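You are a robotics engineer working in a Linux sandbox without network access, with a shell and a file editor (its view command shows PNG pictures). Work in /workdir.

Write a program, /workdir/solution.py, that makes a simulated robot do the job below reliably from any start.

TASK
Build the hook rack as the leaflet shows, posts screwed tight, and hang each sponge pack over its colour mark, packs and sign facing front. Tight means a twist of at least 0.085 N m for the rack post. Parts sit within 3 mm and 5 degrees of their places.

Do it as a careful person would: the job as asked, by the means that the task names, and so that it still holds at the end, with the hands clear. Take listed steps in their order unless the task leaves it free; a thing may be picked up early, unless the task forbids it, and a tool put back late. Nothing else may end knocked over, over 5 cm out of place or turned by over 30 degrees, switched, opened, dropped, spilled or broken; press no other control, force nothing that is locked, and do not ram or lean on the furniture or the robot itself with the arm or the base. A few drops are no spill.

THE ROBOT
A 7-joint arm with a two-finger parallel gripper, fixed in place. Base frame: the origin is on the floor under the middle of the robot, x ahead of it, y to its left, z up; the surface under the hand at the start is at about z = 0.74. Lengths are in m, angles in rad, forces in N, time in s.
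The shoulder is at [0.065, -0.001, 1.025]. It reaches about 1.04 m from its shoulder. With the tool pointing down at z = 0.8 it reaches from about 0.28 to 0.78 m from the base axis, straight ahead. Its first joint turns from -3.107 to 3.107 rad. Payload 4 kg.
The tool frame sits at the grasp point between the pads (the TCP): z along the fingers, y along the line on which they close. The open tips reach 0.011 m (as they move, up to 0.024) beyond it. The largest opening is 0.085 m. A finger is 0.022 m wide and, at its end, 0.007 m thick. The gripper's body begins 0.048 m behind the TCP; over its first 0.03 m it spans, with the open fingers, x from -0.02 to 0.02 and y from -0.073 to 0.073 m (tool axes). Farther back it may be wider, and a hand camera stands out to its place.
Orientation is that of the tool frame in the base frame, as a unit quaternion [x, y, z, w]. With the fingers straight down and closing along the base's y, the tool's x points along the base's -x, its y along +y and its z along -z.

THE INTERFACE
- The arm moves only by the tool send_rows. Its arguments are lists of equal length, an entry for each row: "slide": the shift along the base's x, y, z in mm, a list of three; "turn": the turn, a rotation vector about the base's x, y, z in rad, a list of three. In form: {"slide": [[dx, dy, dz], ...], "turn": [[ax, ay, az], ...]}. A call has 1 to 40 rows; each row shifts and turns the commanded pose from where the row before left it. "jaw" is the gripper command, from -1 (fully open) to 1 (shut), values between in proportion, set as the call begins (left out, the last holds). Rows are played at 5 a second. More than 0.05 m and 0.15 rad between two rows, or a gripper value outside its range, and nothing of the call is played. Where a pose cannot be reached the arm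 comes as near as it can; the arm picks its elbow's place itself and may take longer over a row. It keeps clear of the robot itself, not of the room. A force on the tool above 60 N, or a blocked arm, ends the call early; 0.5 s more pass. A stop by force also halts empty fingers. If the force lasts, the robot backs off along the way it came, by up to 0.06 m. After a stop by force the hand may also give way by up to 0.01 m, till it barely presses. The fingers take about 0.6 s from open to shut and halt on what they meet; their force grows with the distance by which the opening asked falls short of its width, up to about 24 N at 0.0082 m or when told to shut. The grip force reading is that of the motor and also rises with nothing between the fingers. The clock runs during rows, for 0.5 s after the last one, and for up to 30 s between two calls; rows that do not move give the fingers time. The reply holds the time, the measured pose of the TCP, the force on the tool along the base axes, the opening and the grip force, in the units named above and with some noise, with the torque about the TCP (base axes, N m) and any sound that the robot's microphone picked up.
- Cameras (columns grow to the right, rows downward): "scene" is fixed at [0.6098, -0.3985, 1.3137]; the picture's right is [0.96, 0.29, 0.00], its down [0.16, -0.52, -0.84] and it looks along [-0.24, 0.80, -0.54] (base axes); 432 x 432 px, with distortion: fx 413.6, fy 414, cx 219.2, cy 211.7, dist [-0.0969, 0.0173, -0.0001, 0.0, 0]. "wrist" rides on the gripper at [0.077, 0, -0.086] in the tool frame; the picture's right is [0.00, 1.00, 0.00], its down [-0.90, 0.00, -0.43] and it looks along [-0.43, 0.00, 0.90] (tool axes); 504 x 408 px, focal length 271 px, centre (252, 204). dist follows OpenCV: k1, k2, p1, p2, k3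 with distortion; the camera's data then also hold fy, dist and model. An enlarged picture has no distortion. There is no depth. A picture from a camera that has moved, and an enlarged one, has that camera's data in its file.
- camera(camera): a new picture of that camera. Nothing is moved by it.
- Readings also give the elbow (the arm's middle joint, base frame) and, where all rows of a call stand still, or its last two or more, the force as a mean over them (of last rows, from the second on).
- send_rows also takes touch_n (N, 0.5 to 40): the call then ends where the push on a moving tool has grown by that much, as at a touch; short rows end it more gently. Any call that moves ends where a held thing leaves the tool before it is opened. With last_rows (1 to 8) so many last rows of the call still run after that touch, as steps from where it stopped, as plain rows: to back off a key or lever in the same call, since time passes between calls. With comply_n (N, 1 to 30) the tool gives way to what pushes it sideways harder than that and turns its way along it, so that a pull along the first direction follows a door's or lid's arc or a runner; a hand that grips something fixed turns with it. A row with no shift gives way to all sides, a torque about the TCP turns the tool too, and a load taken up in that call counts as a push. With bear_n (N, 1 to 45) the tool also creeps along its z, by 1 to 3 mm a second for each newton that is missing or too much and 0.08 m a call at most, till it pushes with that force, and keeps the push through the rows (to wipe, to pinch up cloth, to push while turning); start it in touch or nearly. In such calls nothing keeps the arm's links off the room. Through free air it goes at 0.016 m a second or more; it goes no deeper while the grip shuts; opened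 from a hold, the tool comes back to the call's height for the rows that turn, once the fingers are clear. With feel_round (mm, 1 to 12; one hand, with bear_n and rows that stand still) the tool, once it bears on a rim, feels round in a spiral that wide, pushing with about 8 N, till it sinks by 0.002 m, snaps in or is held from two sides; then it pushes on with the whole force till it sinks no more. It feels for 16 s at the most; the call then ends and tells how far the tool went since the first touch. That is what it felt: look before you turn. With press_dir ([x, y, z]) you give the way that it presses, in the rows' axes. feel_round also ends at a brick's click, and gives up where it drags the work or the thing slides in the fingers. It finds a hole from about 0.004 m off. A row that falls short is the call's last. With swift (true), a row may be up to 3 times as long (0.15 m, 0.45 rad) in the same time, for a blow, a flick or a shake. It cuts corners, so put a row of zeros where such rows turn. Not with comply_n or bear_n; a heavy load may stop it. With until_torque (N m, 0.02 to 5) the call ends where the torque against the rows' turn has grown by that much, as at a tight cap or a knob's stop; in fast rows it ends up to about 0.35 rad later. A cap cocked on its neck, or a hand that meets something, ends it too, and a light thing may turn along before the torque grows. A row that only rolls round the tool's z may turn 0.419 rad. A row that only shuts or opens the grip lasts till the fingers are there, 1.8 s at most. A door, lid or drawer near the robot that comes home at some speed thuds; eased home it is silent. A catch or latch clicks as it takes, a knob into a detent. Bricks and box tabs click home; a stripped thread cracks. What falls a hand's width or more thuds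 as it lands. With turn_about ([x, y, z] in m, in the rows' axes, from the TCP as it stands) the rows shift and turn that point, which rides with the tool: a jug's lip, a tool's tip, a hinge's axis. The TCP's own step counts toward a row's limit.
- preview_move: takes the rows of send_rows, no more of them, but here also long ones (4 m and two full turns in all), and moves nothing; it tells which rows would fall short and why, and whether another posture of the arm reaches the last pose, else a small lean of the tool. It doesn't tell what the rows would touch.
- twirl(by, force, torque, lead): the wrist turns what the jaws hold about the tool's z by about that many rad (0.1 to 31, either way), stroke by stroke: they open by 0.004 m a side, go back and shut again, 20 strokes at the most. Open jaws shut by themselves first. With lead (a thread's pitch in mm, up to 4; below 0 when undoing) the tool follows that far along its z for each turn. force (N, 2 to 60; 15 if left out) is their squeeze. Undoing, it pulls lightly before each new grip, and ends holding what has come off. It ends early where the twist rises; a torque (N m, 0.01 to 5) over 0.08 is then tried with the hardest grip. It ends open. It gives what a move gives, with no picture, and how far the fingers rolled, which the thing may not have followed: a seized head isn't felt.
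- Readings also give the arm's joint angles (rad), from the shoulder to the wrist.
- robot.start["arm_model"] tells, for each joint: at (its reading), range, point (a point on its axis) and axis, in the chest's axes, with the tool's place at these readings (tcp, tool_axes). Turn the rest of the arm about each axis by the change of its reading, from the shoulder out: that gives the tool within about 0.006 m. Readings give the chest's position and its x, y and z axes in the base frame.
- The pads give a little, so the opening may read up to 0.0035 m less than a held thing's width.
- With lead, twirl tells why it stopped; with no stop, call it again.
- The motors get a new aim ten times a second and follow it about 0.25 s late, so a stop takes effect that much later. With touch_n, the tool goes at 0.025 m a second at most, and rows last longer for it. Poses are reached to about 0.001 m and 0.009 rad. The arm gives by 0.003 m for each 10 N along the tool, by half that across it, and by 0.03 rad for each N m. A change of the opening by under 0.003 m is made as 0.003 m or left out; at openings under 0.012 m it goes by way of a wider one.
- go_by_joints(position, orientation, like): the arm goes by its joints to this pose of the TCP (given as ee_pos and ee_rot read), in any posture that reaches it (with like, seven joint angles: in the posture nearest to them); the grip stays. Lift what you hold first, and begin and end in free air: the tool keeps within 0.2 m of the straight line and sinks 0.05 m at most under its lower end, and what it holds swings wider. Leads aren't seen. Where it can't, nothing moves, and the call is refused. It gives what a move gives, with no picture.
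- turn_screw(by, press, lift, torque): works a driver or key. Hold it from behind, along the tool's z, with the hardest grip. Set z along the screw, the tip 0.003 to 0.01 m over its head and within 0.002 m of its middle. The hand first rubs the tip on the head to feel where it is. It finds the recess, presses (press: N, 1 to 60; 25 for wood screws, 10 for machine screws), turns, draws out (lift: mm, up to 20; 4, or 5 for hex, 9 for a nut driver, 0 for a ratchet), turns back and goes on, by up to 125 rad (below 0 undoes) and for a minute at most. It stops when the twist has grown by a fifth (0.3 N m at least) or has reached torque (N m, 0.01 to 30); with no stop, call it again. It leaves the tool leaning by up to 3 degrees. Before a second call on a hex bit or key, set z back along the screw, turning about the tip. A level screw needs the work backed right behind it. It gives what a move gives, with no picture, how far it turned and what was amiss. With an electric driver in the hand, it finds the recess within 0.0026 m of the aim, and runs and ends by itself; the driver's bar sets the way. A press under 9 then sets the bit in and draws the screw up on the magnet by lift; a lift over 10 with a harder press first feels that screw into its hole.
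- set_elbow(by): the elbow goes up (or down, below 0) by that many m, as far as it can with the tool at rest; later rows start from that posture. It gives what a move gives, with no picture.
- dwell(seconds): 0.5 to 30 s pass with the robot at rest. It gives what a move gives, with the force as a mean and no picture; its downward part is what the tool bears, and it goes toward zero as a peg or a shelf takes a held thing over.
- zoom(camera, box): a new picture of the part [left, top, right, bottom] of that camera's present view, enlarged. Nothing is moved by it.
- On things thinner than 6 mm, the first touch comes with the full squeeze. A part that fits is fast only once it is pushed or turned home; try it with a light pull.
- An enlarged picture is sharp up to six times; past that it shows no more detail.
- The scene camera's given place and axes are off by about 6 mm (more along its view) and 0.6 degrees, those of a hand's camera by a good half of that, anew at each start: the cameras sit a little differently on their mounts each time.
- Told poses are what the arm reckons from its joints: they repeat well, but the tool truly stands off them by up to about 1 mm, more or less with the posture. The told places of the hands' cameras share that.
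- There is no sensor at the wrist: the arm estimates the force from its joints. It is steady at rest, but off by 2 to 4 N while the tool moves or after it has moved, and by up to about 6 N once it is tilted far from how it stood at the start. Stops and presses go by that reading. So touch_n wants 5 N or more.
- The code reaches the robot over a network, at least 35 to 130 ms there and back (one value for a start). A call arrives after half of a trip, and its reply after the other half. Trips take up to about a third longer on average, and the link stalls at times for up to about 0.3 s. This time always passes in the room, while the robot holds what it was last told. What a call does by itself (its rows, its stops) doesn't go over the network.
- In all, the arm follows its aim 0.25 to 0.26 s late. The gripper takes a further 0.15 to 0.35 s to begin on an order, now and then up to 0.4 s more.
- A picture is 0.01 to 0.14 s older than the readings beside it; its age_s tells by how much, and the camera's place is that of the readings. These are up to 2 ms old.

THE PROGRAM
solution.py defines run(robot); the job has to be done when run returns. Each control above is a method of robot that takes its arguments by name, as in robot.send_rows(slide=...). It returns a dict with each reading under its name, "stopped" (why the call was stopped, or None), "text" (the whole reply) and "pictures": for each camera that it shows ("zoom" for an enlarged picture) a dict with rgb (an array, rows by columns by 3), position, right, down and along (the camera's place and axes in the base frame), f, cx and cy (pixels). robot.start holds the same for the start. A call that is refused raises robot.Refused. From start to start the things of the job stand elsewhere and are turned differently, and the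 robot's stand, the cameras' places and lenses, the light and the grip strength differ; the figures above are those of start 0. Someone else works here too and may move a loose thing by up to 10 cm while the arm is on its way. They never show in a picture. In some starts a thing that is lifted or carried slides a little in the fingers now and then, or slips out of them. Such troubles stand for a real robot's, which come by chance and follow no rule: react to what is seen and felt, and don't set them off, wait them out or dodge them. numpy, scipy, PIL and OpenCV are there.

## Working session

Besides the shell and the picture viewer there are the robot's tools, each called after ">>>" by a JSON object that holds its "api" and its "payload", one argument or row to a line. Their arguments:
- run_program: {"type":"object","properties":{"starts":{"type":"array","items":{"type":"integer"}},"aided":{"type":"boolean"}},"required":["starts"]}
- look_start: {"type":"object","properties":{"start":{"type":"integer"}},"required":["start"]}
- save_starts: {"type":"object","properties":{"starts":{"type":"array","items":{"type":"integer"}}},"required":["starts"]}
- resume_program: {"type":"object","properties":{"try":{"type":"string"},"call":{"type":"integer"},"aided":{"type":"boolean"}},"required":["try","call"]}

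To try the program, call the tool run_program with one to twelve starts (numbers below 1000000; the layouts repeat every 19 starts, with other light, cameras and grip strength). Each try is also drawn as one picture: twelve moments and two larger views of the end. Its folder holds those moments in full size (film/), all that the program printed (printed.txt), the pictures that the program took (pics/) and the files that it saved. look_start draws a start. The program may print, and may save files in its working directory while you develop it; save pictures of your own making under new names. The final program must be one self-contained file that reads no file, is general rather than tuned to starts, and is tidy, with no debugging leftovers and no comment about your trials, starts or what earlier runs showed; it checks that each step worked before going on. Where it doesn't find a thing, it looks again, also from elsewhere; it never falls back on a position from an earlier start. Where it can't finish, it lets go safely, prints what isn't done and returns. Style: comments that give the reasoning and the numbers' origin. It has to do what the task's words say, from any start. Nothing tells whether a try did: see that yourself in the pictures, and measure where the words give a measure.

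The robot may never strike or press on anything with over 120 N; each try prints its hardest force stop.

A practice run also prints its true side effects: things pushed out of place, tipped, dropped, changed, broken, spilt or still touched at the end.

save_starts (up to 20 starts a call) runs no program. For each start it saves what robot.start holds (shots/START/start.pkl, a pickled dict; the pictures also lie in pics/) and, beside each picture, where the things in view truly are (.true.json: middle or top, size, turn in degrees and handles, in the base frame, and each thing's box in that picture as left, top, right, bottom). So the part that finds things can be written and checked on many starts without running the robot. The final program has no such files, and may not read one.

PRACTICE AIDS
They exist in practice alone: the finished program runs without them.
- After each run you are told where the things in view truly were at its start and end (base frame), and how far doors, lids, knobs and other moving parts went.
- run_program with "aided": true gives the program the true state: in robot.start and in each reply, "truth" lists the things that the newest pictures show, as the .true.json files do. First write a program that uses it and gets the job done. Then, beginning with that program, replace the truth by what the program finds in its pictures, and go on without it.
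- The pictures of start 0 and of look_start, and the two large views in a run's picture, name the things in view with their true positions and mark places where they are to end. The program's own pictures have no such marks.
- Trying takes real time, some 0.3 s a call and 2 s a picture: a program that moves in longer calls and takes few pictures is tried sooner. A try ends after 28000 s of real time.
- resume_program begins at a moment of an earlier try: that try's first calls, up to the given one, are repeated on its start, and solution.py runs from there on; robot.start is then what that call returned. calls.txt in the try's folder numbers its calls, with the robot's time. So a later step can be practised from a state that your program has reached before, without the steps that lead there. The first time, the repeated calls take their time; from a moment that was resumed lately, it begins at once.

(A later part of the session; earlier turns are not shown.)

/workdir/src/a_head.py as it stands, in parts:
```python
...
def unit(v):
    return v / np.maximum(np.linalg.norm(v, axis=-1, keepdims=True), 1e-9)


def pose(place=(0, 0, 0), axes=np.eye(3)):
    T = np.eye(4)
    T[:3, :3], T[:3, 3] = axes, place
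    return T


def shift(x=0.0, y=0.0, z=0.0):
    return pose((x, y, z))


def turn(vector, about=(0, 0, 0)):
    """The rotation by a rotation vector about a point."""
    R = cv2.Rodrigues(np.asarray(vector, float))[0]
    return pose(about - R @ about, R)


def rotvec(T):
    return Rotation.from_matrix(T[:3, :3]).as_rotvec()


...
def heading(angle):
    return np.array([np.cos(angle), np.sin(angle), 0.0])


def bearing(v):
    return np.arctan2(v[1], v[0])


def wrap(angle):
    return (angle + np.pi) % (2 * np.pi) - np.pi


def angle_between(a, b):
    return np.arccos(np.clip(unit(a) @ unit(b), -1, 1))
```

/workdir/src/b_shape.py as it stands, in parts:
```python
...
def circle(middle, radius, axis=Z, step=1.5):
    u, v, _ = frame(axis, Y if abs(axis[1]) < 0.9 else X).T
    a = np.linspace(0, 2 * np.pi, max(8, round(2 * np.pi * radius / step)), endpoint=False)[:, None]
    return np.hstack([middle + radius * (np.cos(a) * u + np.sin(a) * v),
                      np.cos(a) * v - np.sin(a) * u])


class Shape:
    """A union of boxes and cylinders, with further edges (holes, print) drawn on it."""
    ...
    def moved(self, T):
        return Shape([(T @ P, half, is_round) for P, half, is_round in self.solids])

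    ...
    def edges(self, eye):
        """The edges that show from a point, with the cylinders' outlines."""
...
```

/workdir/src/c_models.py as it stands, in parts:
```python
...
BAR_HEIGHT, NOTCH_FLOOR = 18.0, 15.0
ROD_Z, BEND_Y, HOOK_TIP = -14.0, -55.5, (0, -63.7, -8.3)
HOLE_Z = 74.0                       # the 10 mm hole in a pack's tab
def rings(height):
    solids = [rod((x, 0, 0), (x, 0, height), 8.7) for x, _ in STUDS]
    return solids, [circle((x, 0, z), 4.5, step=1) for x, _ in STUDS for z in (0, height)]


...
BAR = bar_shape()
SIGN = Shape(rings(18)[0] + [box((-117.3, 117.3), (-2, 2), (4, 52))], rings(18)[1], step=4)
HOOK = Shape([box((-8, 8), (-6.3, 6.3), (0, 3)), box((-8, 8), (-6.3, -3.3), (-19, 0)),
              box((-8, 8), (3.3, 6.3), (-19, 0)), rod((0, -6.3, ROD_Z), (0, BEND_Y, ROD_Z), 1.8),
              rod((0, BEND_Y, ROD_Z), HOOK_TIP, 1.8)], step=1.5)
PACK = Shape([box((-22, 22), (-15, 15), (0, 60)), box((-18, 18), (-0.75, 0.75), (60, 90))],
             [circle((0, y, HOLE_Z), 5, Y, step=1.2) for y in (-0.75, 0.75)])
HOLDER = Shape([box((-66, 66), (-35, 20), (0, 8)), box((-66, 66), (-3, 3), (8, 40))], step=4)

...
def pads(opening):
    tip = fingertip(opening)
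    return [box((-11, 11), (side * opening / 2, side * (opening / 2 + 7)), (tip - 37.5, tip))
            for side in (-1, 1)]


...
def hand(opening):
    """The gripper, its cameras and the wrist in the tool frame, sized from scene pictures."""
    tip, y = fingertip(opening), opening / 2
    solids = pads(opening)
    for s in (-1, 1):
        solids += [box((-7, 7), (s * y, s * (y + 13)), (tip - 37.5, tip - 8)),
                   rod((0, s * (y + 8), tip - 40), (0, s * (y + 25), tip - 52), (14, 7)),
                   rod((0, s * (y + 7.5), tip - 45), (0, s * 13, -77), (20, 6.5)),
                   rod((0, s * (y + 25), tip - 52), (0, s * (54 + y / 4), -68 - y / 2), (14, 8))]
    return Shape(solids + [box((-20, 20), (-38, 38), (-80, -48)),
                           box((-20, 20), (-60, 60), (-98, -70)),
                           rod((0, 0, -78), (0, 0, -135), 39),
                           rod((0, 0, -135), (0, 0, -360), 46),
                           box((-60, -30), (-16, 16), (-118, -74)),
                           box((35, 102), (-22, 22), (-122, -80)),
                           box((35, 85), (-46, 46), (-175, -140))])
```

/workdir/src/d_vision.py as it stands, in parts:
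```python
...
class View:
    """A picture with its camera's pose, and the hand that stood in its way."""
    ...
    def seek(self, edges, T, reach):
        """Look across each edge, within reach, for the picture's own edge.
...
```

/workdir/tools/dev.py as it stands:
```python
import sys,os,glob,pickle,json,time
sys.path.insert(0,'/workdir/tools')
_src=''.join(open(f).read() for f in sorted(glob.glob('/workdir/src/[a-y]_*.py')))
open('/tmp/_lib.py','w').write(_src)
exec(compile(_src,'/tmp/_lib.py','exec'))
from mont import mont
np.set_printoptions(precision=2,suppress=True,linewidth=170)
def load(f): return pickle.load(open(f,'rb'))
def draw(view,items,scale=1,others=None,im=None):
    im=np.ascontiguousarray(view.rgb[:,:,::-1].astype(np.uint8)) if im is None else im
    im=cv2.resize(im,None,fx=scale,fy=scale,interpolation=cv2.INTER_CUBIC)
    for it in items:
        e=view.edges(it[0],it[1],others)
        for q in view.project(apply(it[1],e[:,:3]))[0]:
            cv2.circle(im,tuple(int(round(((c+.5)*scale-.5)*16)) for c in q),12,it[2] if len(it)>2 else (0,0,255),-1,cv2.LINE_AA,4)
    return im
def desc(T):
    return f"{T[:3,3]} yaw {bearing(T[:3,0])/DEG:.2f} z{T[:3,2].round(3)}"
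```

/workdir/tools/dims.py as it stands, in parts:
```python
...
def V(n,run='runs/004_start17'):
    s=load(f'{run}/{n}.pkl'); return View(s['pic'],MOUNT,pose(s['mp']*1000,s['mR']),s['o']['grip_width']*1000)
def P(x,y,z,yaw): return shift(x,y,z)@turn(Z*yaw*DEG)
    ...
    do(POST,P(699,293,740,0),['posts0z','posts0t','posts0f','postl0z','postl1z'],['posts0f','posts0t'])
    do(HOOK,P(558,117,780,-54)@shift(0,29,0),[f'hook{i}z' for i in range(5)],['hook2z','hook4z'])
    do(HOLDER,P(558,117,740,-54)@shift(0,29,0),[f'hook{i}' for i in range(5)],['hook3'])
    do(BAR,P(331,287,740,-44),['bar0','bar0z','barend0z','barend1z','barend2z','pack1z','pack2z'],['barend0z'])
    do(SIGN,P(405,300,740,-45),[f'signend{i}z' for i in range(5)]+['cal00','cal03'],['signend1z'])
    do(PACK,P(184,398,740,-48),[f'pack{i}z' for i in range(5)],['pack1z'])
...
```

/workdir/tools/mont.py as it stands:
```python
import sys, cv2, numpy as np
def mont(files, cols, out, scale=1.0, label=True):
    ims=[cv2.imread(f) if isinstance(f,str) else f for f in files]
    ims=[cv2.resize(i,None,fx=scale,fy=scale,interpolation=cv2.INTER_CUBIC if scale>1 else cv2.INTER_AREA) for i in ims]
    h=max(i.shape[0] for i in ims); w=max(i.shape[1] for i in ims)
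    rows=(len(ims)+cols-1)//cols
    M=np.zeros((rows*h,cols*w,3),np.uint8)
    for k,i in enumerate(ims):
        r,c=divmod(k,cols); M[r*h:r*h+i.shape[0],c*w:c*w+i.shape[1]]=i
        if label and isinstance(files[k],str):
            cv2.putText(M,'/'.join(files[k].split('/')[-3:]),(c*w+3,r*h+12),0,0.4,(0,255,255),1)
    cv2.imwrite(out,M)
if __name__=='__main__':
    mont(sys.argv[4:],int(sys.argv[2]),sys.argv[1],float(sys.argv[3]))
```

View /workdir/view/a.png

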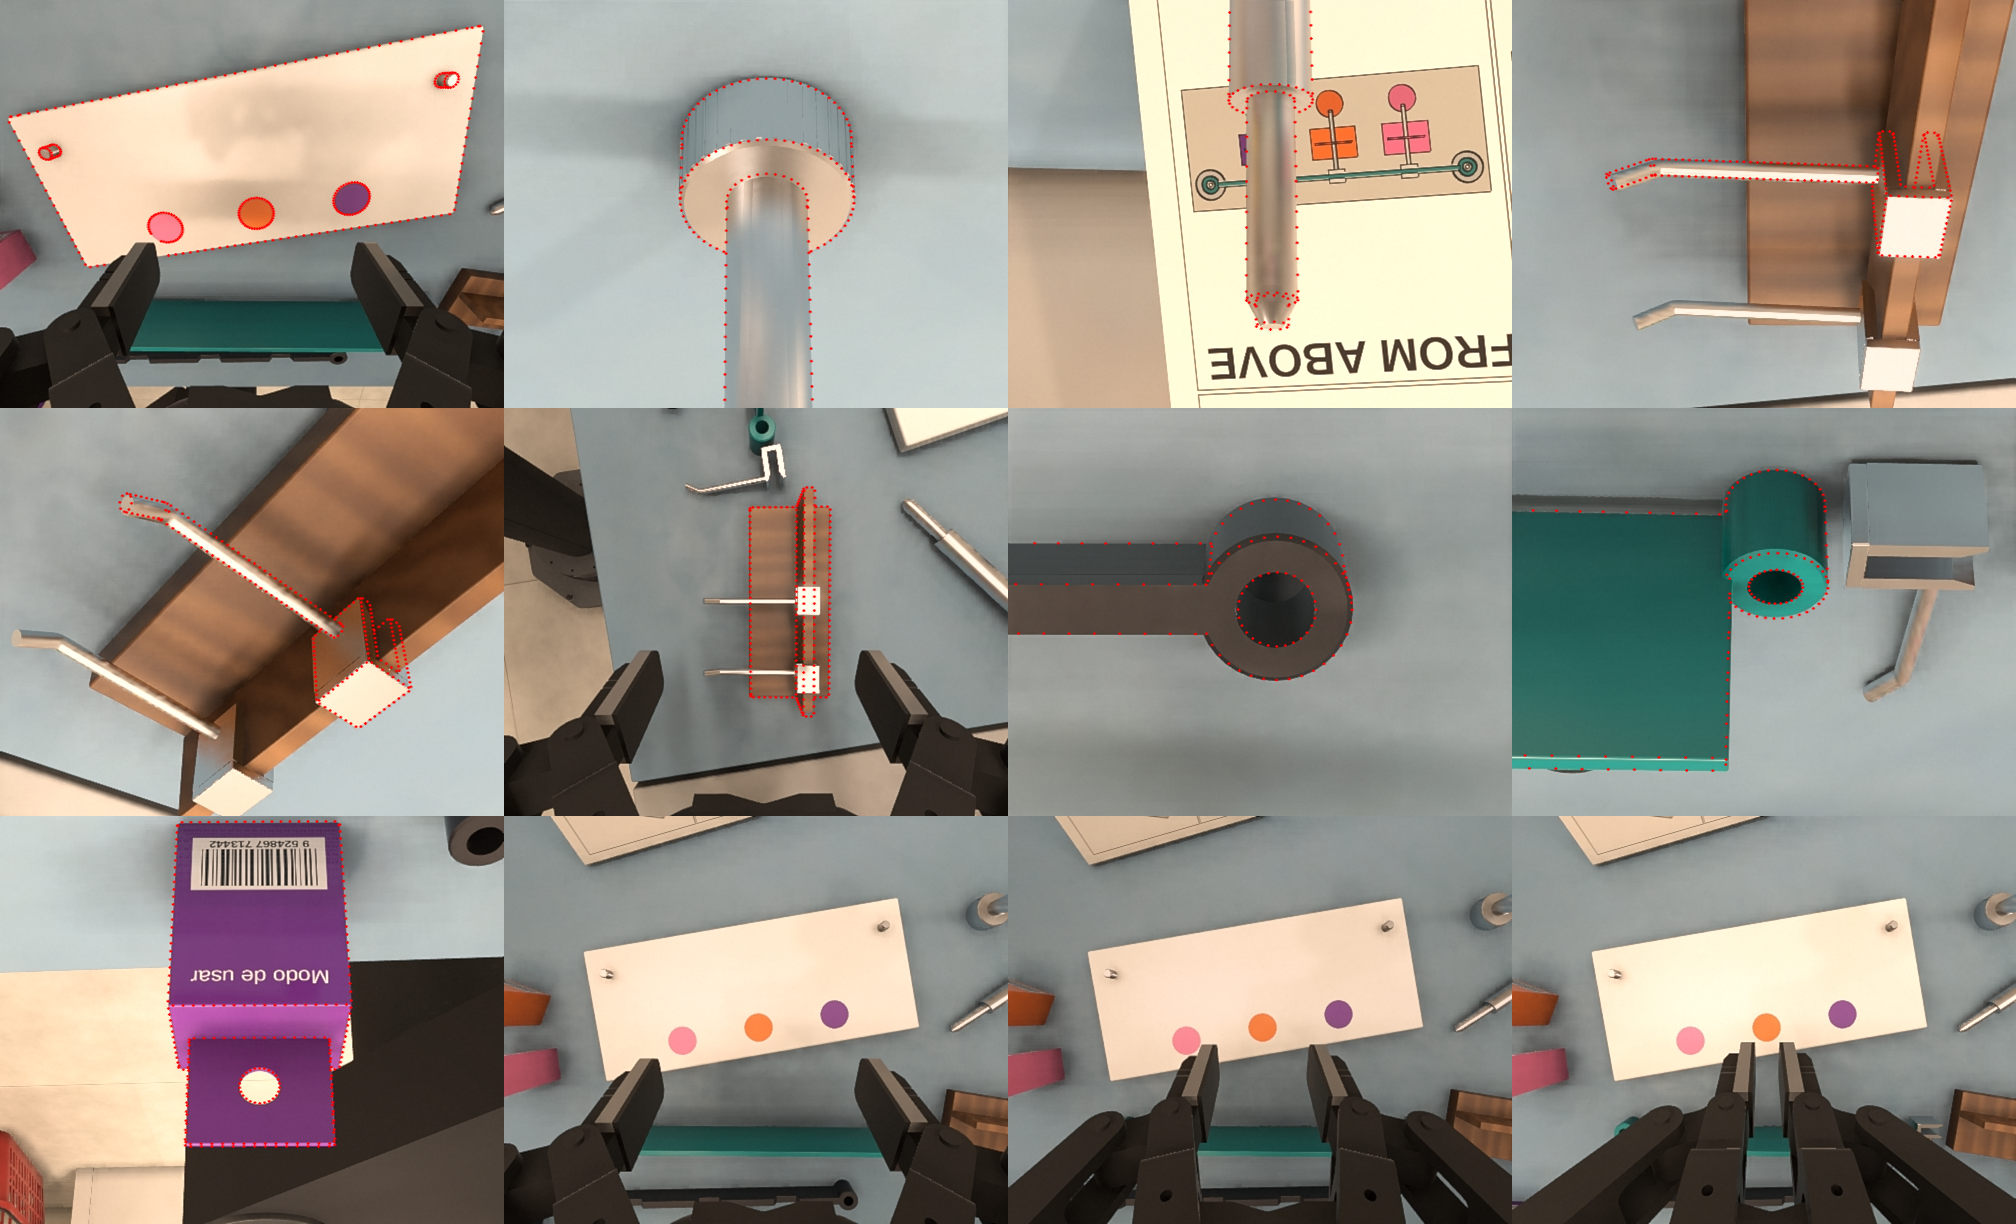

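```bash
cd /workdir; cat > tools/dims2.py <<'E'
__name__='x'; exec(open('/workdir/tools/dims.py').read())
def sc(shape,T,vs,others=None):
    w=[]
    for v in vs:
        e=v.edges(shape,T,others)
        if len(e)>5:
            _,_,o,m=v.seek(e,T,.7); w.append(m*np.exp(-(o/.35)**2))
    return np.concatenate(w).mean()
def tune(mk,p,sets,steps):
    p=dict(p)
    for rnd in range(2):
        for k in p:
            res=[]
            for d in np.arange(-3,4)*steps.get(k,.2):
                q=dict(p);q[k]+=d; s=mk(**q); t=0
                for S in sets:
                    T,_=fit(s,S[0],S[1],(1,1,1,1,1,1),reaches=(.6,),others=S[2]); t+=sc(s,T,S[1],S[2])
                res.append((t/len(sets),q[k]))
            r=np.array(res); w=np.exp((r[:,0]-r[:,0].max())/.003); p[k]=round(float(w@r[:,1]/w.sum()),2)
            s=mk(**p)
            for S in sets: S[0]=fit(s,S[0],S[1],(1,1,1,1,1,1),reaches=(.6,),others=S[2])[0]
        print(p,round(r[:,0].max(),3))
    for S in sets: print(desc(S[0]))
def S(shape,T,names,others=None,slack=(5,5,3,5,5,5)):
    vs=[V(n) for n in names]; return [fit(shape,T,vs,slack,others=others)[0],vs,others]
def mkh(r,rz,by,ty,tz,w,d,h): return Shape([box((-w, w), (-d, d), (0, 3)), box((-w, w), (-d, -3.3), (-h, 0)),box((-w, w), (3.3, d), (-h, 0)), rod((0, -d, rz), (0, by, rz), r),rod((0, by, rz), (0,ty,tz), r)], step=1.5)
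H=P(581.3,133.85,740,-53.7)
side=P(492,178,747.3,-45)@turn(Y*-90*DEG)@turn(Z*0)@shift(0,27.5,8)
side=min([fit(HOOK,P(492,178,747,-45)@turn(X*a*DEG)@turn(Y*-90*DEG)@shift(0,27.5,8),[V(f'hookside{i}z') for i in range(5)],(5,5,3,5,5,5)) for a in (0,6)],key=lambda t:-t[1]); print(side[1])
tune(mkh,dict(r=1.8,rz=-14,by=-55.5,ty=-63.7,tz=-8.3,w=8,d=6.3,h=19),[S(HOOK,H@shift(0,0,40),[f'hook{i}z' for i in range(5)],HOLDER.moved(H)),S(HOOK,side[0],[f'hookside{i}z' for i in range(5)],SIGN.moved(P(404.6,299.8,740,-45.4)))],dict(r=.1,w=.1,d=.1,by=.4))
def mkp(f,s,r,c): return Shape([rod((0, 0, 0), (0, 0, f), 15), rod((0, 0, f), (0, 0, s), r),rod((0, 0, s), (0, 0, c), 4)],[circle((0,0,157),2.)])
tune(mkp,dict(f=14,s=120,r=7,c=153),[S(POST,P(699,293,740,0),['posts0z','posts0t','posts0f','postl0z','postl1z'])],dict(f=.4,s=.4,r=.1,c=.4))
def mks(h,b,t,x): return Shape(rings(h)[0] + [box((-x, x), (-2, 2), (b, t))], rings(h)[1], step=2)
tune(mks,dict(h=18,b=4,t=52,x=117.3),[S(SIGN,P(405,300,740,-45),[f'signend{i}z' for i in range(5)]+['cal00','cal03'])],dict(h=.5,b=.4))
def mko(x,f,b,t,h): return Shape([box((-x, x), (f, b), (0, t)), box((-x, x), (-3, 3), (t, h))], step=3)
tune(mko,dict(x=65,f=-35,b=20,t=8,h=40),[S(HOLDER,H,[f'hook{i}{z}' for i in range(5) for z in ('','z')])],dict(x=.3,f=.7,b=.7,t=.7,h=.3))
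E
python3 tools/dims2.py
cat > tools/handv.py <<'E'
__name__='x'; exec(open('/workdir/tools/dims.py').read())
ims=[]
for n in ('fing-1','fing0','fing0.75'):
    v=V(n); H=Shape(hand(round(v.opening,1)).solids[:12]); v2=View(load(f'runs/004_start17/{n}.pkl')['pic'],MOUNT)
    ims.append(draw(v2,[(H,v.tool)],2)[440:,:])
for n in ('fing-1','fing-0.5','fing0','fing0.25','fing0.5','fing0.75','fing0.85','fing1'):
    v=V(n);v2=View(load(f'runs/004_start17/{n}.pkl')['pic'],MOUNT)
    Pd=Shape(pads(v.opening),step=1)
    T,s=fit(Pd,v.tool,[v2],(1,1,1,.01,.01,.01),reaches=(1.5,.7,.5)); print(n,(inv(v.tool)@T)[:3,3],s)
mont(ims,2,'view/a.png')
ims=[]
for n in ('s0z','s1z','s2z'):
    s=load(f'runs/003_start0/{n}.pkl'); v=View(s['pic']); T=pose(s['mp']*1000,s['mR'])
    H=hand(85); 
    if n=='s0z':
        c=[(fit(Shape(H.solids[:10]),shift(*d)@T,[v],(9,9,9,.1,.1,.1),reaches=(8,4,2,1))) for d in [(0,0,0),(10,0,0),(-10,0,0),(0,0,10),(0,0,-10),(-20,0,0),(20,0,0)]]
        off=max(c,key=lambda t:t[1])[0]@inv(T); print(off[:3,3])
    ims.append(draw(v,[(H,off@T)],1.5))
mont(ims,3,'view/b.png')
cv2.imwrite('view/a.png',np.vstack([cv2.imread('view/a.png')[:,:1944],cv2.imread('view/b.png')]))
E
python3 tools/handv.py
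```

```text
0.7428810850504461
{'r': 1.7, 'rz': -13.78, 'by': -54.48, 'ty': -63.18, 'tz': -8.12, 'w': 8.04, 'd': 6.38, 'h': 19.13} 0.639
{'r': 1.7, 'rz': -13.86, 'by': -54.2, 'ty': -63.11, 'tz': -8.13, 'w': 8.04, 'd': 6.38, 'h': 19.2} 0.638
[580.42 133.7  779.93] yaw -53.97 z[-0.04 -0.04  1.  ]
[506.14 203.85 748.56] yaw -133.17 z[-0.7   0.71  0.  ]
{'f': 14.01, 's': 120.06, 'r': 6.9, 'c': 152.69} 0.676
{'f': 14.02, 's': 120.07, 'r': 6.9, 'c': 152.76} 0.685
[698.4  292.54 740.21] yaw 8.19 z[-0.   -0.01  1.  ]
{'h': 17.72, 'b': 4.44, 't': 51.51, 'x': 117.81} 0.645
{'h': 17.8, 'b': 4.34, 't': 51.45, 'x': 117.88} 0.646
[404.65 300.05 739.9 ] yaw -45.36 z[-0. -0.  1.]
{'x': 65.24, 'f': -35.57, 'b': 19.85, 't': 10.1, 'h': 39.11} 0.459
{'x': 64.93, 'f': -35.56, 'b': 19.85, 't': 10.8, 'h': 38.78} 0.535
[581.16 134.03 740.8 ] yaw -54.01 z[-0.01 -0.01  1.  ]
fing-1 [ 0.13 -0.59 -0.29] 0.7092968196918051
fing-0.5 [ 0.09 -0.76 -0.24] 0.6423555852915335
fing0 [-0.05 -0.78 -0.01] 0.6577476474117905
fing0.25 [ 0.02 -0.69 -0.06] 0.672670642625707
fing0.5 [-0.56 -0.76  0.45] 0.7070518984254737
fing0.75 [-1.62 -0.74  1.66] 0.7159766257720015
fing0.85 [-0.58 -0.7   0.8 ] 0.7135402832151426
fing1 [-0.33  0.63  0.16] 0.36960767660203936
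[  0.33  -7.43 -11.65]
```

View /workdir/view/a.png

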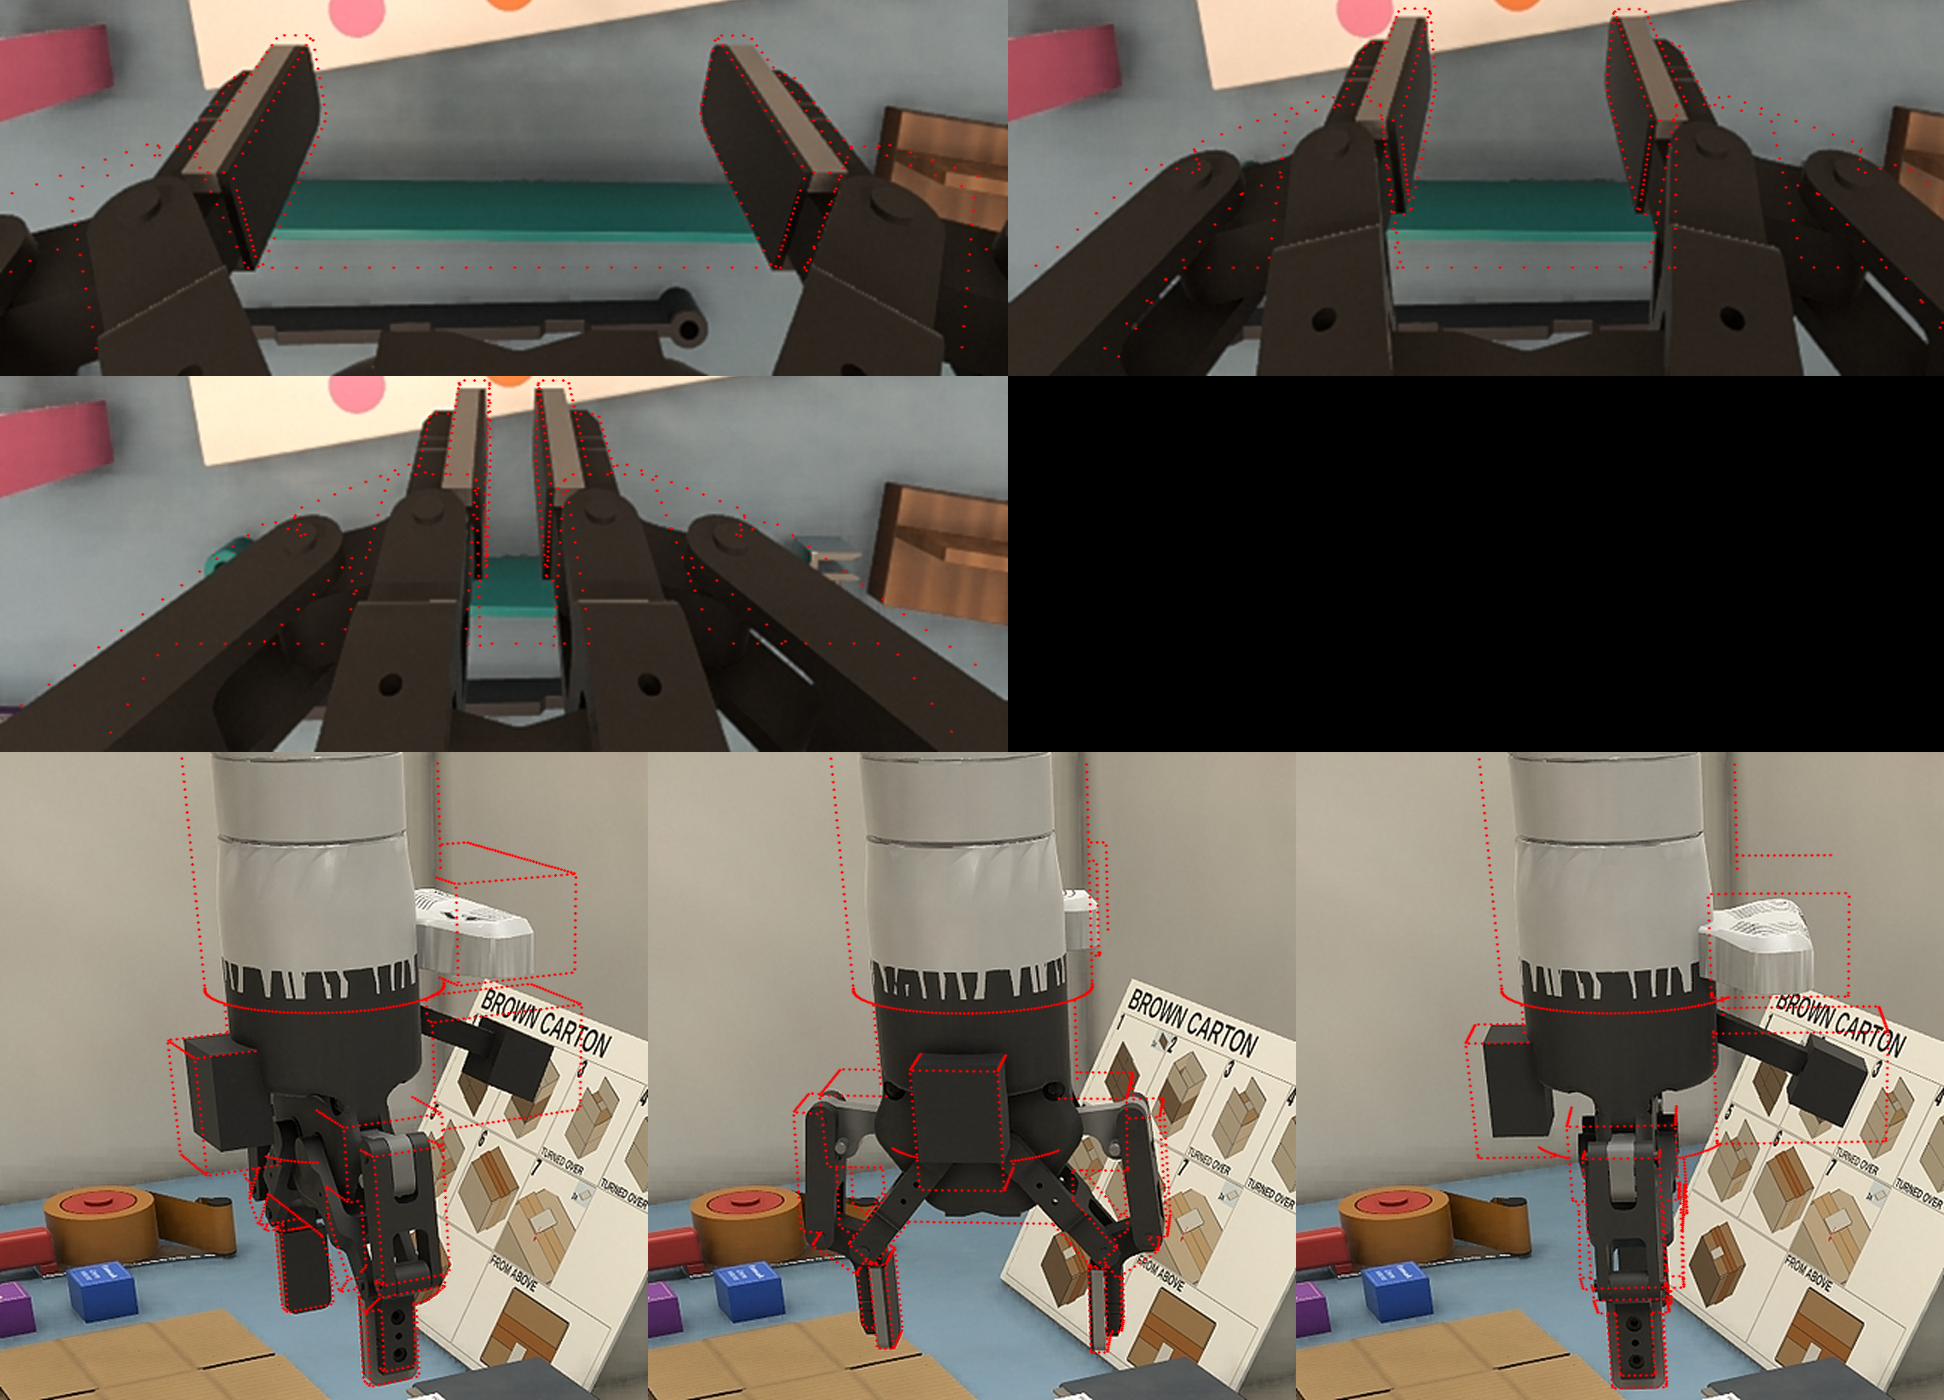

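```bash
cd /workdir; python3 - <<'E'
import re
s=open('src/c_models.py').read()
s=s.replace("ROD_Z, BEND_Y, HOOK_TIP = -14.0, -55.5, (0, -63.7, -8.3)","ROD_Z, BEND_Y, HOOK_TIP = -13.9, -54.3, (0, -63.1, -8.1)")
s=s.replace("(0, BEND_Y, ROD_Z), 1.8)","(0, BEND_Y, ROD_Z), 1.75)").replace("HOOK_TIP, 1.8)","HOOK_TIP, 1.75)")
s=s.replace("box((-117.3, 117.3), (-2, 2), (4, 52))","box((-117.7, 117.7), (-2, 2), (4, 51.8))")
s=s.replace("HOLDER = Shape([box((-66, 66), (-35, 20), (0, 8)), box((-66, 66), (-3, 3), (8, 40))], step=4)","HOLDER = Shape([box((-65, 65), (-35, 20), (0, 12)), box((-65, 65), (-3, 3), (12, 40))], step=4)")
s=s.replace("""box((-20, 20), (-38, 38), (-80, -48)),
                           box((-20, 20), (-60, 60), (-98, -70)),
                           rod((0, 0, -78), (0, 0, -135), 39),
                           rod((0, 0, -135), (0, 0, -360), 46),
                           box((-60, -30), (-16, 16), (-118, -74)),
                           box((35, 102), (-22, 22), (-122, -80)),
                           box((35, 85), (-46, 46), (-175, -140))""","""box((-20, 20), (-38, 38), (-80, -48)),
                           box((-20, 20), (-60, 60), (-98, -70)),
                           rod((0, 0, -90), (0, 0, -200), 39),
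                           rod((0, 0, -200), (0, 0, -360), 46),
                           box((-56, -30), (-16, 16), (-120, -82)),
                           box((35, 98), (-18, 18), (-125, -82)),
                           box((35, 75), (-46, 46), (-165, -138))""")
open('src/c_models.py','w').write(s)
E
cat > src/f_arm.py <<'E'

# ---------------------------------------------------------------- moving the arm

def tool_axes(yaw, pitch=0.0):
    """Fingers down with the camera on the side of yaw; pitch tips the fingers toward that side."""
    return (turn(Z * yaw) @ turn(-Y * pitch))[:3, :3] @ np.diag([1.0, -1.0, -1.0])


def tool_yaw(T):
    """The tool's turn about the vertical, whatever its lean."""
    return np.arctan2(T[1, 0] + T[0, 1], T[0, 0] - T[1, 1])


def glide(a, b, speed, spin=None):
    """One pose a row from a to b, easing in and out. speed is the peak in mm a row.

    spin is the turn about the vertical, for when it isn't to go the short way round.
    """
    spin = wrap(tool_yaw(b) - tool_yaw(a)) if spin is None else spin
    lean = rotvec(inv(a) @ turn(-Z * spin) @ b)
    way = b[:3, 3] - a[:3, 3]
    # A row may turn 0.15 rad; the easing's peak is 1.5 times its mean.
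    n = int(1.5 * max(np.linalg.norm(way) / speed, (abs(spin) + np.linalg.norm(lean)) / 0.14)) + 1
    shares = [t * t * (3 - 2 * t) for t in np.arange(1, n + 1) / n]
    return [pose(a[:3, 3] + s * way, (turn(Z * spin * s) @ a @ turn(lean * s))[:3, :3]) for s in shares]


class Arm:
    """The robot's controls in terms of tool poses."""

    def __init__(self, robot):
        self.robot = robot
        self.note(robot.start)
        model = robot.start["arm_model"]
        joints = 1000 * (np.array(model["point"]) + robot.start["chest position"])
        self.shoulder = np.array([*joints[0, :2], joints[1, 2]])
        self.upper, self.fore, self.wrist = (np.linalg.norm(a - b) for a, b in (
            (joints[1], joints[3]), (joints[3], joints[5]), (joints[5], self.tool[:3, 3])))
        self.mount = np.eye(4)  # how the wrist camera truly sits, seen from where it is told to
        self.lens = inv(self.tool) @ View(robot.start["pictures"]["wrist"]).told

    def note(self, reply):
        self.reply = reply
        self.tool = pose(1000 * np.array(reply["ee_pos"]), Rotation.from_quat(reply["ee_rot"]).as_matrix())
        self.opening = 1000 * reply["grip_width"]
        self.force = np.array(reply["contact_force"])
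        return reply["stopped"]

    def azimuth(self, T):
        return bearing(T[:3, 3] - self.wrist * T[:3, 2] - self.shoulder)

    def roll(self, T):
        """About what the last joint reads at a pose: 0 with the camera on the far side."""
        return wrap(tool_yaw(T) - self.azimuth(T))

    def strain(self, T):
        """0 for an easy pose, more near the joints' limits, infinite out of reach."""
        span = T[:3, 3] - self.wrist * T[:3, 2] - self.shoulder
        d = np.linalg.norm(span)
        if not 270 < d < self.upper + self.fore - 14:
            return np.inf
        out = span / d
        along = (d * d + self.fore ** 2 - self.upper ** 2) / (2 * d)
        forearm = along * out - np.sqrt(self.fore ** 2 - along ** 2) * unit(Z - out * out[2])
        bend = angle_between(forearm, T[:3, 2])
        if bend > 1.9:  # the wrist bends by 2.04 at most
            return np.inf
        # A straight wrist or elbow makes the joints whirl; the last joint stops at 3.05.
        return (max(0, d - 690) / 30 + max(0, 0.4 - bend) * 5 + max(0, bend - 1.6) * 3
                + max(0, abs(self.roll(T)) - 2.3) * 1.5)

    def spin(self, goal):
        """The turn about the vertical to a goal that keeps the last joint within its range."""
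        last = self.reply["joint angles"][6]
        now, then = last + wrap(self.roll(self.tool) - last), self.roll(goal)
        if abs(then) > 2.9 and then * now < 0:  # the elbow can swing out to bridge this much
            then -= np.sign(then) * 2 * np.pi
        return then - now + wrap(self.azimuth(goal) - self.azimuth(self.tool))

    def play(self, poses, rest=2, **options):
        """Go through the poses, one a row, then rest for some rows. Tells why it was stopped."""
        poses = [self.tool, *poses]
        poses += poses[-1:] * rest
        slides = [(b[:3, 3] - a[:3, 3]).tolist() for a, b in zip(poses, poses[1:])]
        turns = [rotvec(b @ inv(a)).tolist() for a, b in zip(poses, poses[1:])]
        for i in range(0, len(slides), 40):
            stopped = self.note(self.robot.send_rows(slide=slides[i:i + 40], turn=turns[i:i + 40], **options))
            if stopped:
                return stopped
        return None

    def move(self, goal, speed=20, **options):
        return self.play(glide(self.tool, goal, speed), **options)

    def jaws(self, opening):
        self.play([], rest=4, jaw=float(np.clip(1 - opening / 42.5, -1, 1)))

    def picture(self, box=None):
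        if box is None:
            picture = self.robot.camera(camera="wrist")["pictures"]["wrist"]
        else:
            picture = self.robot.zoom(camera="wrist", box=box)["pictures"]["zoom"]
        view = View(picture, self.mount, opening=self.opening)
        view.tool = view.told @ inv(self.lens)
        return view

    def facing(self, point, distance, yaw, pitch, dip=0.0):
        """The tool pose that has a point at that distance, dip above the picture's middle."""
        T = pose(axes=tool_axes(yaw, pitch))
        camera = T @ self.lens
        ray = np.cos(dip) * camera[:3, 2] - np.sin(dip) * camera[:3, 1]
        return pose(point - distance * ray - camera[:3, 3]) @ T

E
cat > src/z_run.py <<'E'
import pickle
def log(*a): print(*a,file=open('log.txt','a'))
def run(robot):
    arm=Arm(robot); T={t['name']:t for t in robot.start['truth']}
    b=T['hook rack base']; B=shift(b['centre'][0]*1000,b['centre'][1]*1000,TABLE)@turn(Z*b['yaw']*DEG)
    out=[]; truth={}
    def go(G):
        s=arm.play(glide(arm.tool,G,45,arm.spin(G)))
        log(np.round(G[:3,3]),np.round((arm.tool-G)[:3,3],1),np.round(rotvec(arm.tool@inv(G)),3),s,round(arm.strain(G),2),round(arm.roll(G),2),arm.reply['joint angles'],arm.reply['time_s'])
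    def shot(tag,box=None):
        o=robot.camera(camera='wrist') if box is None else robot.zoom(camera='wrist',box=box)
        out.append(dict(tag=tag,pic=o['pictures']['wrist' if box is None else 'zoom'],tool=arm.tool,opening=arm.opening,truth=o.get('truth'),q=arm.reply['joint angles']))
    go(shift(z=1060-arm.tool[2,3])@arm.tool)
    az=bearing(B[:3,3]-arm.shoulder)
    go(pose(arm.shoulder*[1,1,0]+heading(az)*500+Z*1060,tool_axes(az,15*DEG))); shot('find')
    M=B[:3,3]+Z*12-heading(az)*10
    for yaw,pitch,dist in [(0,0,330),(0,25,310),(90,0,330),(90,40,320),(-90,40,320),(-90,0,330),(-45,20,400)]:
        go(arm.facing(M,dist,az+yaw*DEG,pitch*DEG,8*DEG)); shot('cal'); shot('calz',[112,55,392,281])
    shot('fing',[102,165,402,408])
    for side,rad,pitch,As in [(1,430,20,(-32,-8,16,40)),(-1,600,10,(34,17,0,-17,-34))]:
        for a in As:
            A=az+a*DEG
            go(pose(arm.shoulder*[1,1,0]+heading(A)*rad+Z*1050,tool_axes(A+side*90*DEG,pitch*DEG))); shot('sur')
    for a in (-25,0,25):
        A=az+a*DEG
        go(pose(arm.shoulder*[1,1,0]+heading(A)*440+Z*1050,tool_axes(A,22*DEG))); shot('sur')
    pickle.dump(dict(views=out,start=robot.start),open('data.pkl','wb'))
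E
cat > tools/build.sh <<'E'
#!/bin/bash
cd /workdir; cat src/[a-z]_*.py > solution.py; python3 -c "import ast;ast.parse(open('solution.py').read())"; wc -l solution.py
E
chmod +x tools/build.sh; tools/build.sh
```

```text
557 solution.py
```

>>> {"api": "run_program", "payload": {
  "starts": [14],
  "aided": true
}}

```text
start 14: the program ran to its end; ended at 66 s after 49 calls; force stops 0; side effects: none; picture: runs/005_start14/film.png
truly, at the start (base frame, m): hook rack base middle [0.626, 0.375, 0.751], turned -44.0 degrees; notched bar middle [0.534, 0.127, 0.749], turned -43.0 degrees; saddle hook middle [0.662, 0.13, 0.771], turned -55.0 degrees; saddle hook middle [0.688, 0.094, 0.771], turned -55.0 degrees; saddle hook middle [0.714, 0.057, 0.771], turned -55.0 degrees; pink sponge pack middle [0.411, 0.284, 0.785], turned -47.0 degrees; orange sponge pack middle [0.45, 0.471, 0.785], turned 70.0 degrees; purple sponge pack middle [0.29, 0.433, 0.785], turned -35.0 degrees; hook rack sign middle [0.464, 0.319, 0.766], turned 139.0 degrees; rack post middle [0.811, 0.274, 0.818], turned 167.0 degrees; rack post middle [0.774, 0.189, 0.818], turned 119.0 degrees; hook holder middle [0.706, 0.106, 0.76], turned -55.0 degrees; wrapped soap middle [0.767, -0.074, 0.765], turned -45.0 degrees
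truly, at the end (base frame, m): hook rack base middle [0.626, 0.375, 0.751], turned -44.0 degrees; notched bar middle [0.534, 0.127, 0.749], turned -43.0 degrees; saddle hook middle [0.662, 0.13, 0.771], turned -55.0 degrees; saddle hook middle [0.688, 0.094, 0.771], turned -55.0 degrees; saddle hook middle [0.714, 0.057, 0.771], turned -55.0 degrees; pink sponge pack middle [0.411, 0.284, 0.785], turned -47.0 degrees; orange sponge pack middle [0.45, 0.471, 0.785], turned 70.0 degrees; purple sponge pack middle [0.29, 0.433, 0.785], turned -35.0 degrees; hook rack sign middle [0.464, 0.319, 0.766], turned 139.0 degrees; rack post middle [0.811, 0.274, 0.818], turned 167.0 degrees; rack post middle [0.774, 0.189, 0.818], turned 119.0 degrees; face powder box middle [0.18, 0.52, 0.752], turned -45.0 degrees; address label middle [0.356, 0.653, 0.815], turned -45.0 degrees; mascara box middle [0.247, 0.601, 0.751], turned -45.0 degrees; label feeder middle [0.4, 0.697, 0.777], turned -45.0 degrees; brown carton right bottom flap middle [0.094, 0.638, 0.744], turned to -0.0 degrees (shut 90.0, open 0.0)
truly, parts that move: brown carton right bottom flap turns from 90 (shut) to 0 (open) degrees: -0 at the start, -0 to -0 on the way, -0 at the end
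```

```bash
cd /workdir; cat runs/005_start14/log.txt; python3 - <<'E'
exec(open('/workdir/tools/dev.py').read())
d=load('runs/005_start14/data.pkl')
mont([v['pic']['rgb'][:,:,::-1] for v in d['views'] if v['tag'] in('find','cal','sur')],5,'view/a.png',0.75)
E
```

```text
[ 458.  -41. 1060.] [ 0.1 -0.2  0.3] [0. 0. 0.] None 1.11 -3.04 [2.145, -0.855, 1.304, 1.587, 0.834, 1.761, 2.377] 1.2
[ 477.  276. 1060.] [ 0.2  0.  -0.2] [0.    0.    0.002] None 0.0 0.0 [2.946, -0.419, 2.063, 1.552, 0.463, 1.148, -0.353] 8.4
[636. 383. 980.] [-105.8  -72.5   53.6] [ 0.101 -0.147 -0.003] None inf -0.0 [3.06, -0.883, 1.653, 1.288, 0.99, 1.543, -0.63] 10.3
[556. 330. 949.] [-1.1  0.1  0.7] [ 0.002 -0.003 -0.001] None 0.0 -0.0 [2.962, -0.925, 1.73, 1.672, 1.281, 1.091, -0.911] 12.3
[604. 388. 980.] [-30.8 -36.8 -19.7] [ 0.283  0.028 -0.978] None 1.28 1.54 [3.06, -1.096, 1.616, 1.272, 1.112, 1.393, -0.031] 15.3
[686. 264. 932.] [-16.2  12.2   4.2] [-0.046 -0.033 -0.144] None inf 2.02 [3.058, -1.337, 1.665, 0.51, 0.724, 1.7, 1.489] 19.0
[549. 475. 932.] [ 59.2 -96.5   2. ] [0.012 0.034 1.441] None inf -2.02 [3.058, -1.185, 1.583, 1.689, 1.815, 1.262, -1.258] 24.5
[631. 351. 980.] [-20.8  23.6 -43.7] [-0.193 -0.691  1.354] None inf -1.54 [3.061, -1.176, 1.585, 1.681, 1.808, 1.274, -1.278] 26.4
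[ 559.  383. 1044.] [  51.1  -10.1 -105.7] [ 0.044 -0.308  0.608] None 0.0 -1.0 [3.061, -1.171, 1.583, 1.676, 1.796, 1.281, -1.283] 27.7
[ 490.   11. 1050.] [ 0.1  0.2 -0.4] [ 0.002 -0.003 -0.001] None 0.0 1.81 [2.239, -1.187, 1.063, 1.524, 0.915, 1.792, 0.684] 32.5
[ 448.  185. 1050.] [-0.2  0.3  0. ] [-0.005 -0.001 -0.001] None 0.0 1.81 [2.637, -1.141, 1.121, 1.52, 0.871, 1.751, 0.723] 34.9
[ 339.  327. 1050.] [0.6 0.3 0.2] [0.003 0.003 0.001] None 0.0 1.81 [3.012, -1.068, 1.222, 1.518, 0.785, 1.663, 0.812] 37.3
[ 182.  412. 1050.] [ 96.7 -53.5   1. ] [ 0.006  0.007 -0.258] None 0.0 1.81 [3.061, -0.773, 1.562, 1.553, 0.45, 1.431, 1.131] 39.2
[ 289.  554. 1050.] [  -8.8 -161.6    1.4] [ 0.147 -0.136  2.464] None 0.19 -1.66 [3.06, -0.653, 1.606, 1.634, 0.469, 1.225, 0.618] 42.2
[ 441.  463. 1050.] [-145.   -63.8    1.8] [ 0.086 -0.165  2.5  ] None 0.19 -1.66 [3.061, -0.656, 1.569, 1.651, 0.579, 1.204, 0.295] 44.4
[ 560.  331. 1050.] [-191.2   48.1    1.9] [ 1.000e-03 -1.280e-01  2.032e+00] None 0.19 -1.66 [3.061, -0.6, 1.658, 1.627, 0.719, 1.218, -0.424] 47.6
[ 635.  171. 1050.] [-60.7  47.1   1.4] [-0.02  -0.015  0.542] None 0.19 -1.66 [3.063, -0.881, 1.721, 1.129, 1.082, 1.778, -1.758] 52.2
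[ 660.   -5. 1050.] [-0.2  0.6 -0.4] [-0.002 -0.002  0.007] None 0.19 -1.66 [2.843, -0.948, 1.899, 0.771, 1.079, 1.881, -1.976] 55.4
[ 495.   65. 1050.] [ 0.5 -0.4 -0.2] [ 0.001  0.003 -0.006] None 0.0 0.0 [2.258, -0.888, 1.14, 1.874, 1.121, 1.499, -1.044] 60.7
[ 427.  243. 1050.] [-0.1  0.7 -0.4] [ 0.003 -0.002 -0.   ] None 0.0 0.0 [2.655, -0.829, 1.182, 1.883, 1.079, 1.417, -1.005] 63.3
[ 289.  375. 1050.] [-0.2 -0.5  0.1] [ 0.002 -0.005  0.002] None 0.0 0.0 [3.054, -0.77, 1.223, 1.881, 1.028, 1.347, -0.956] 65.9
```

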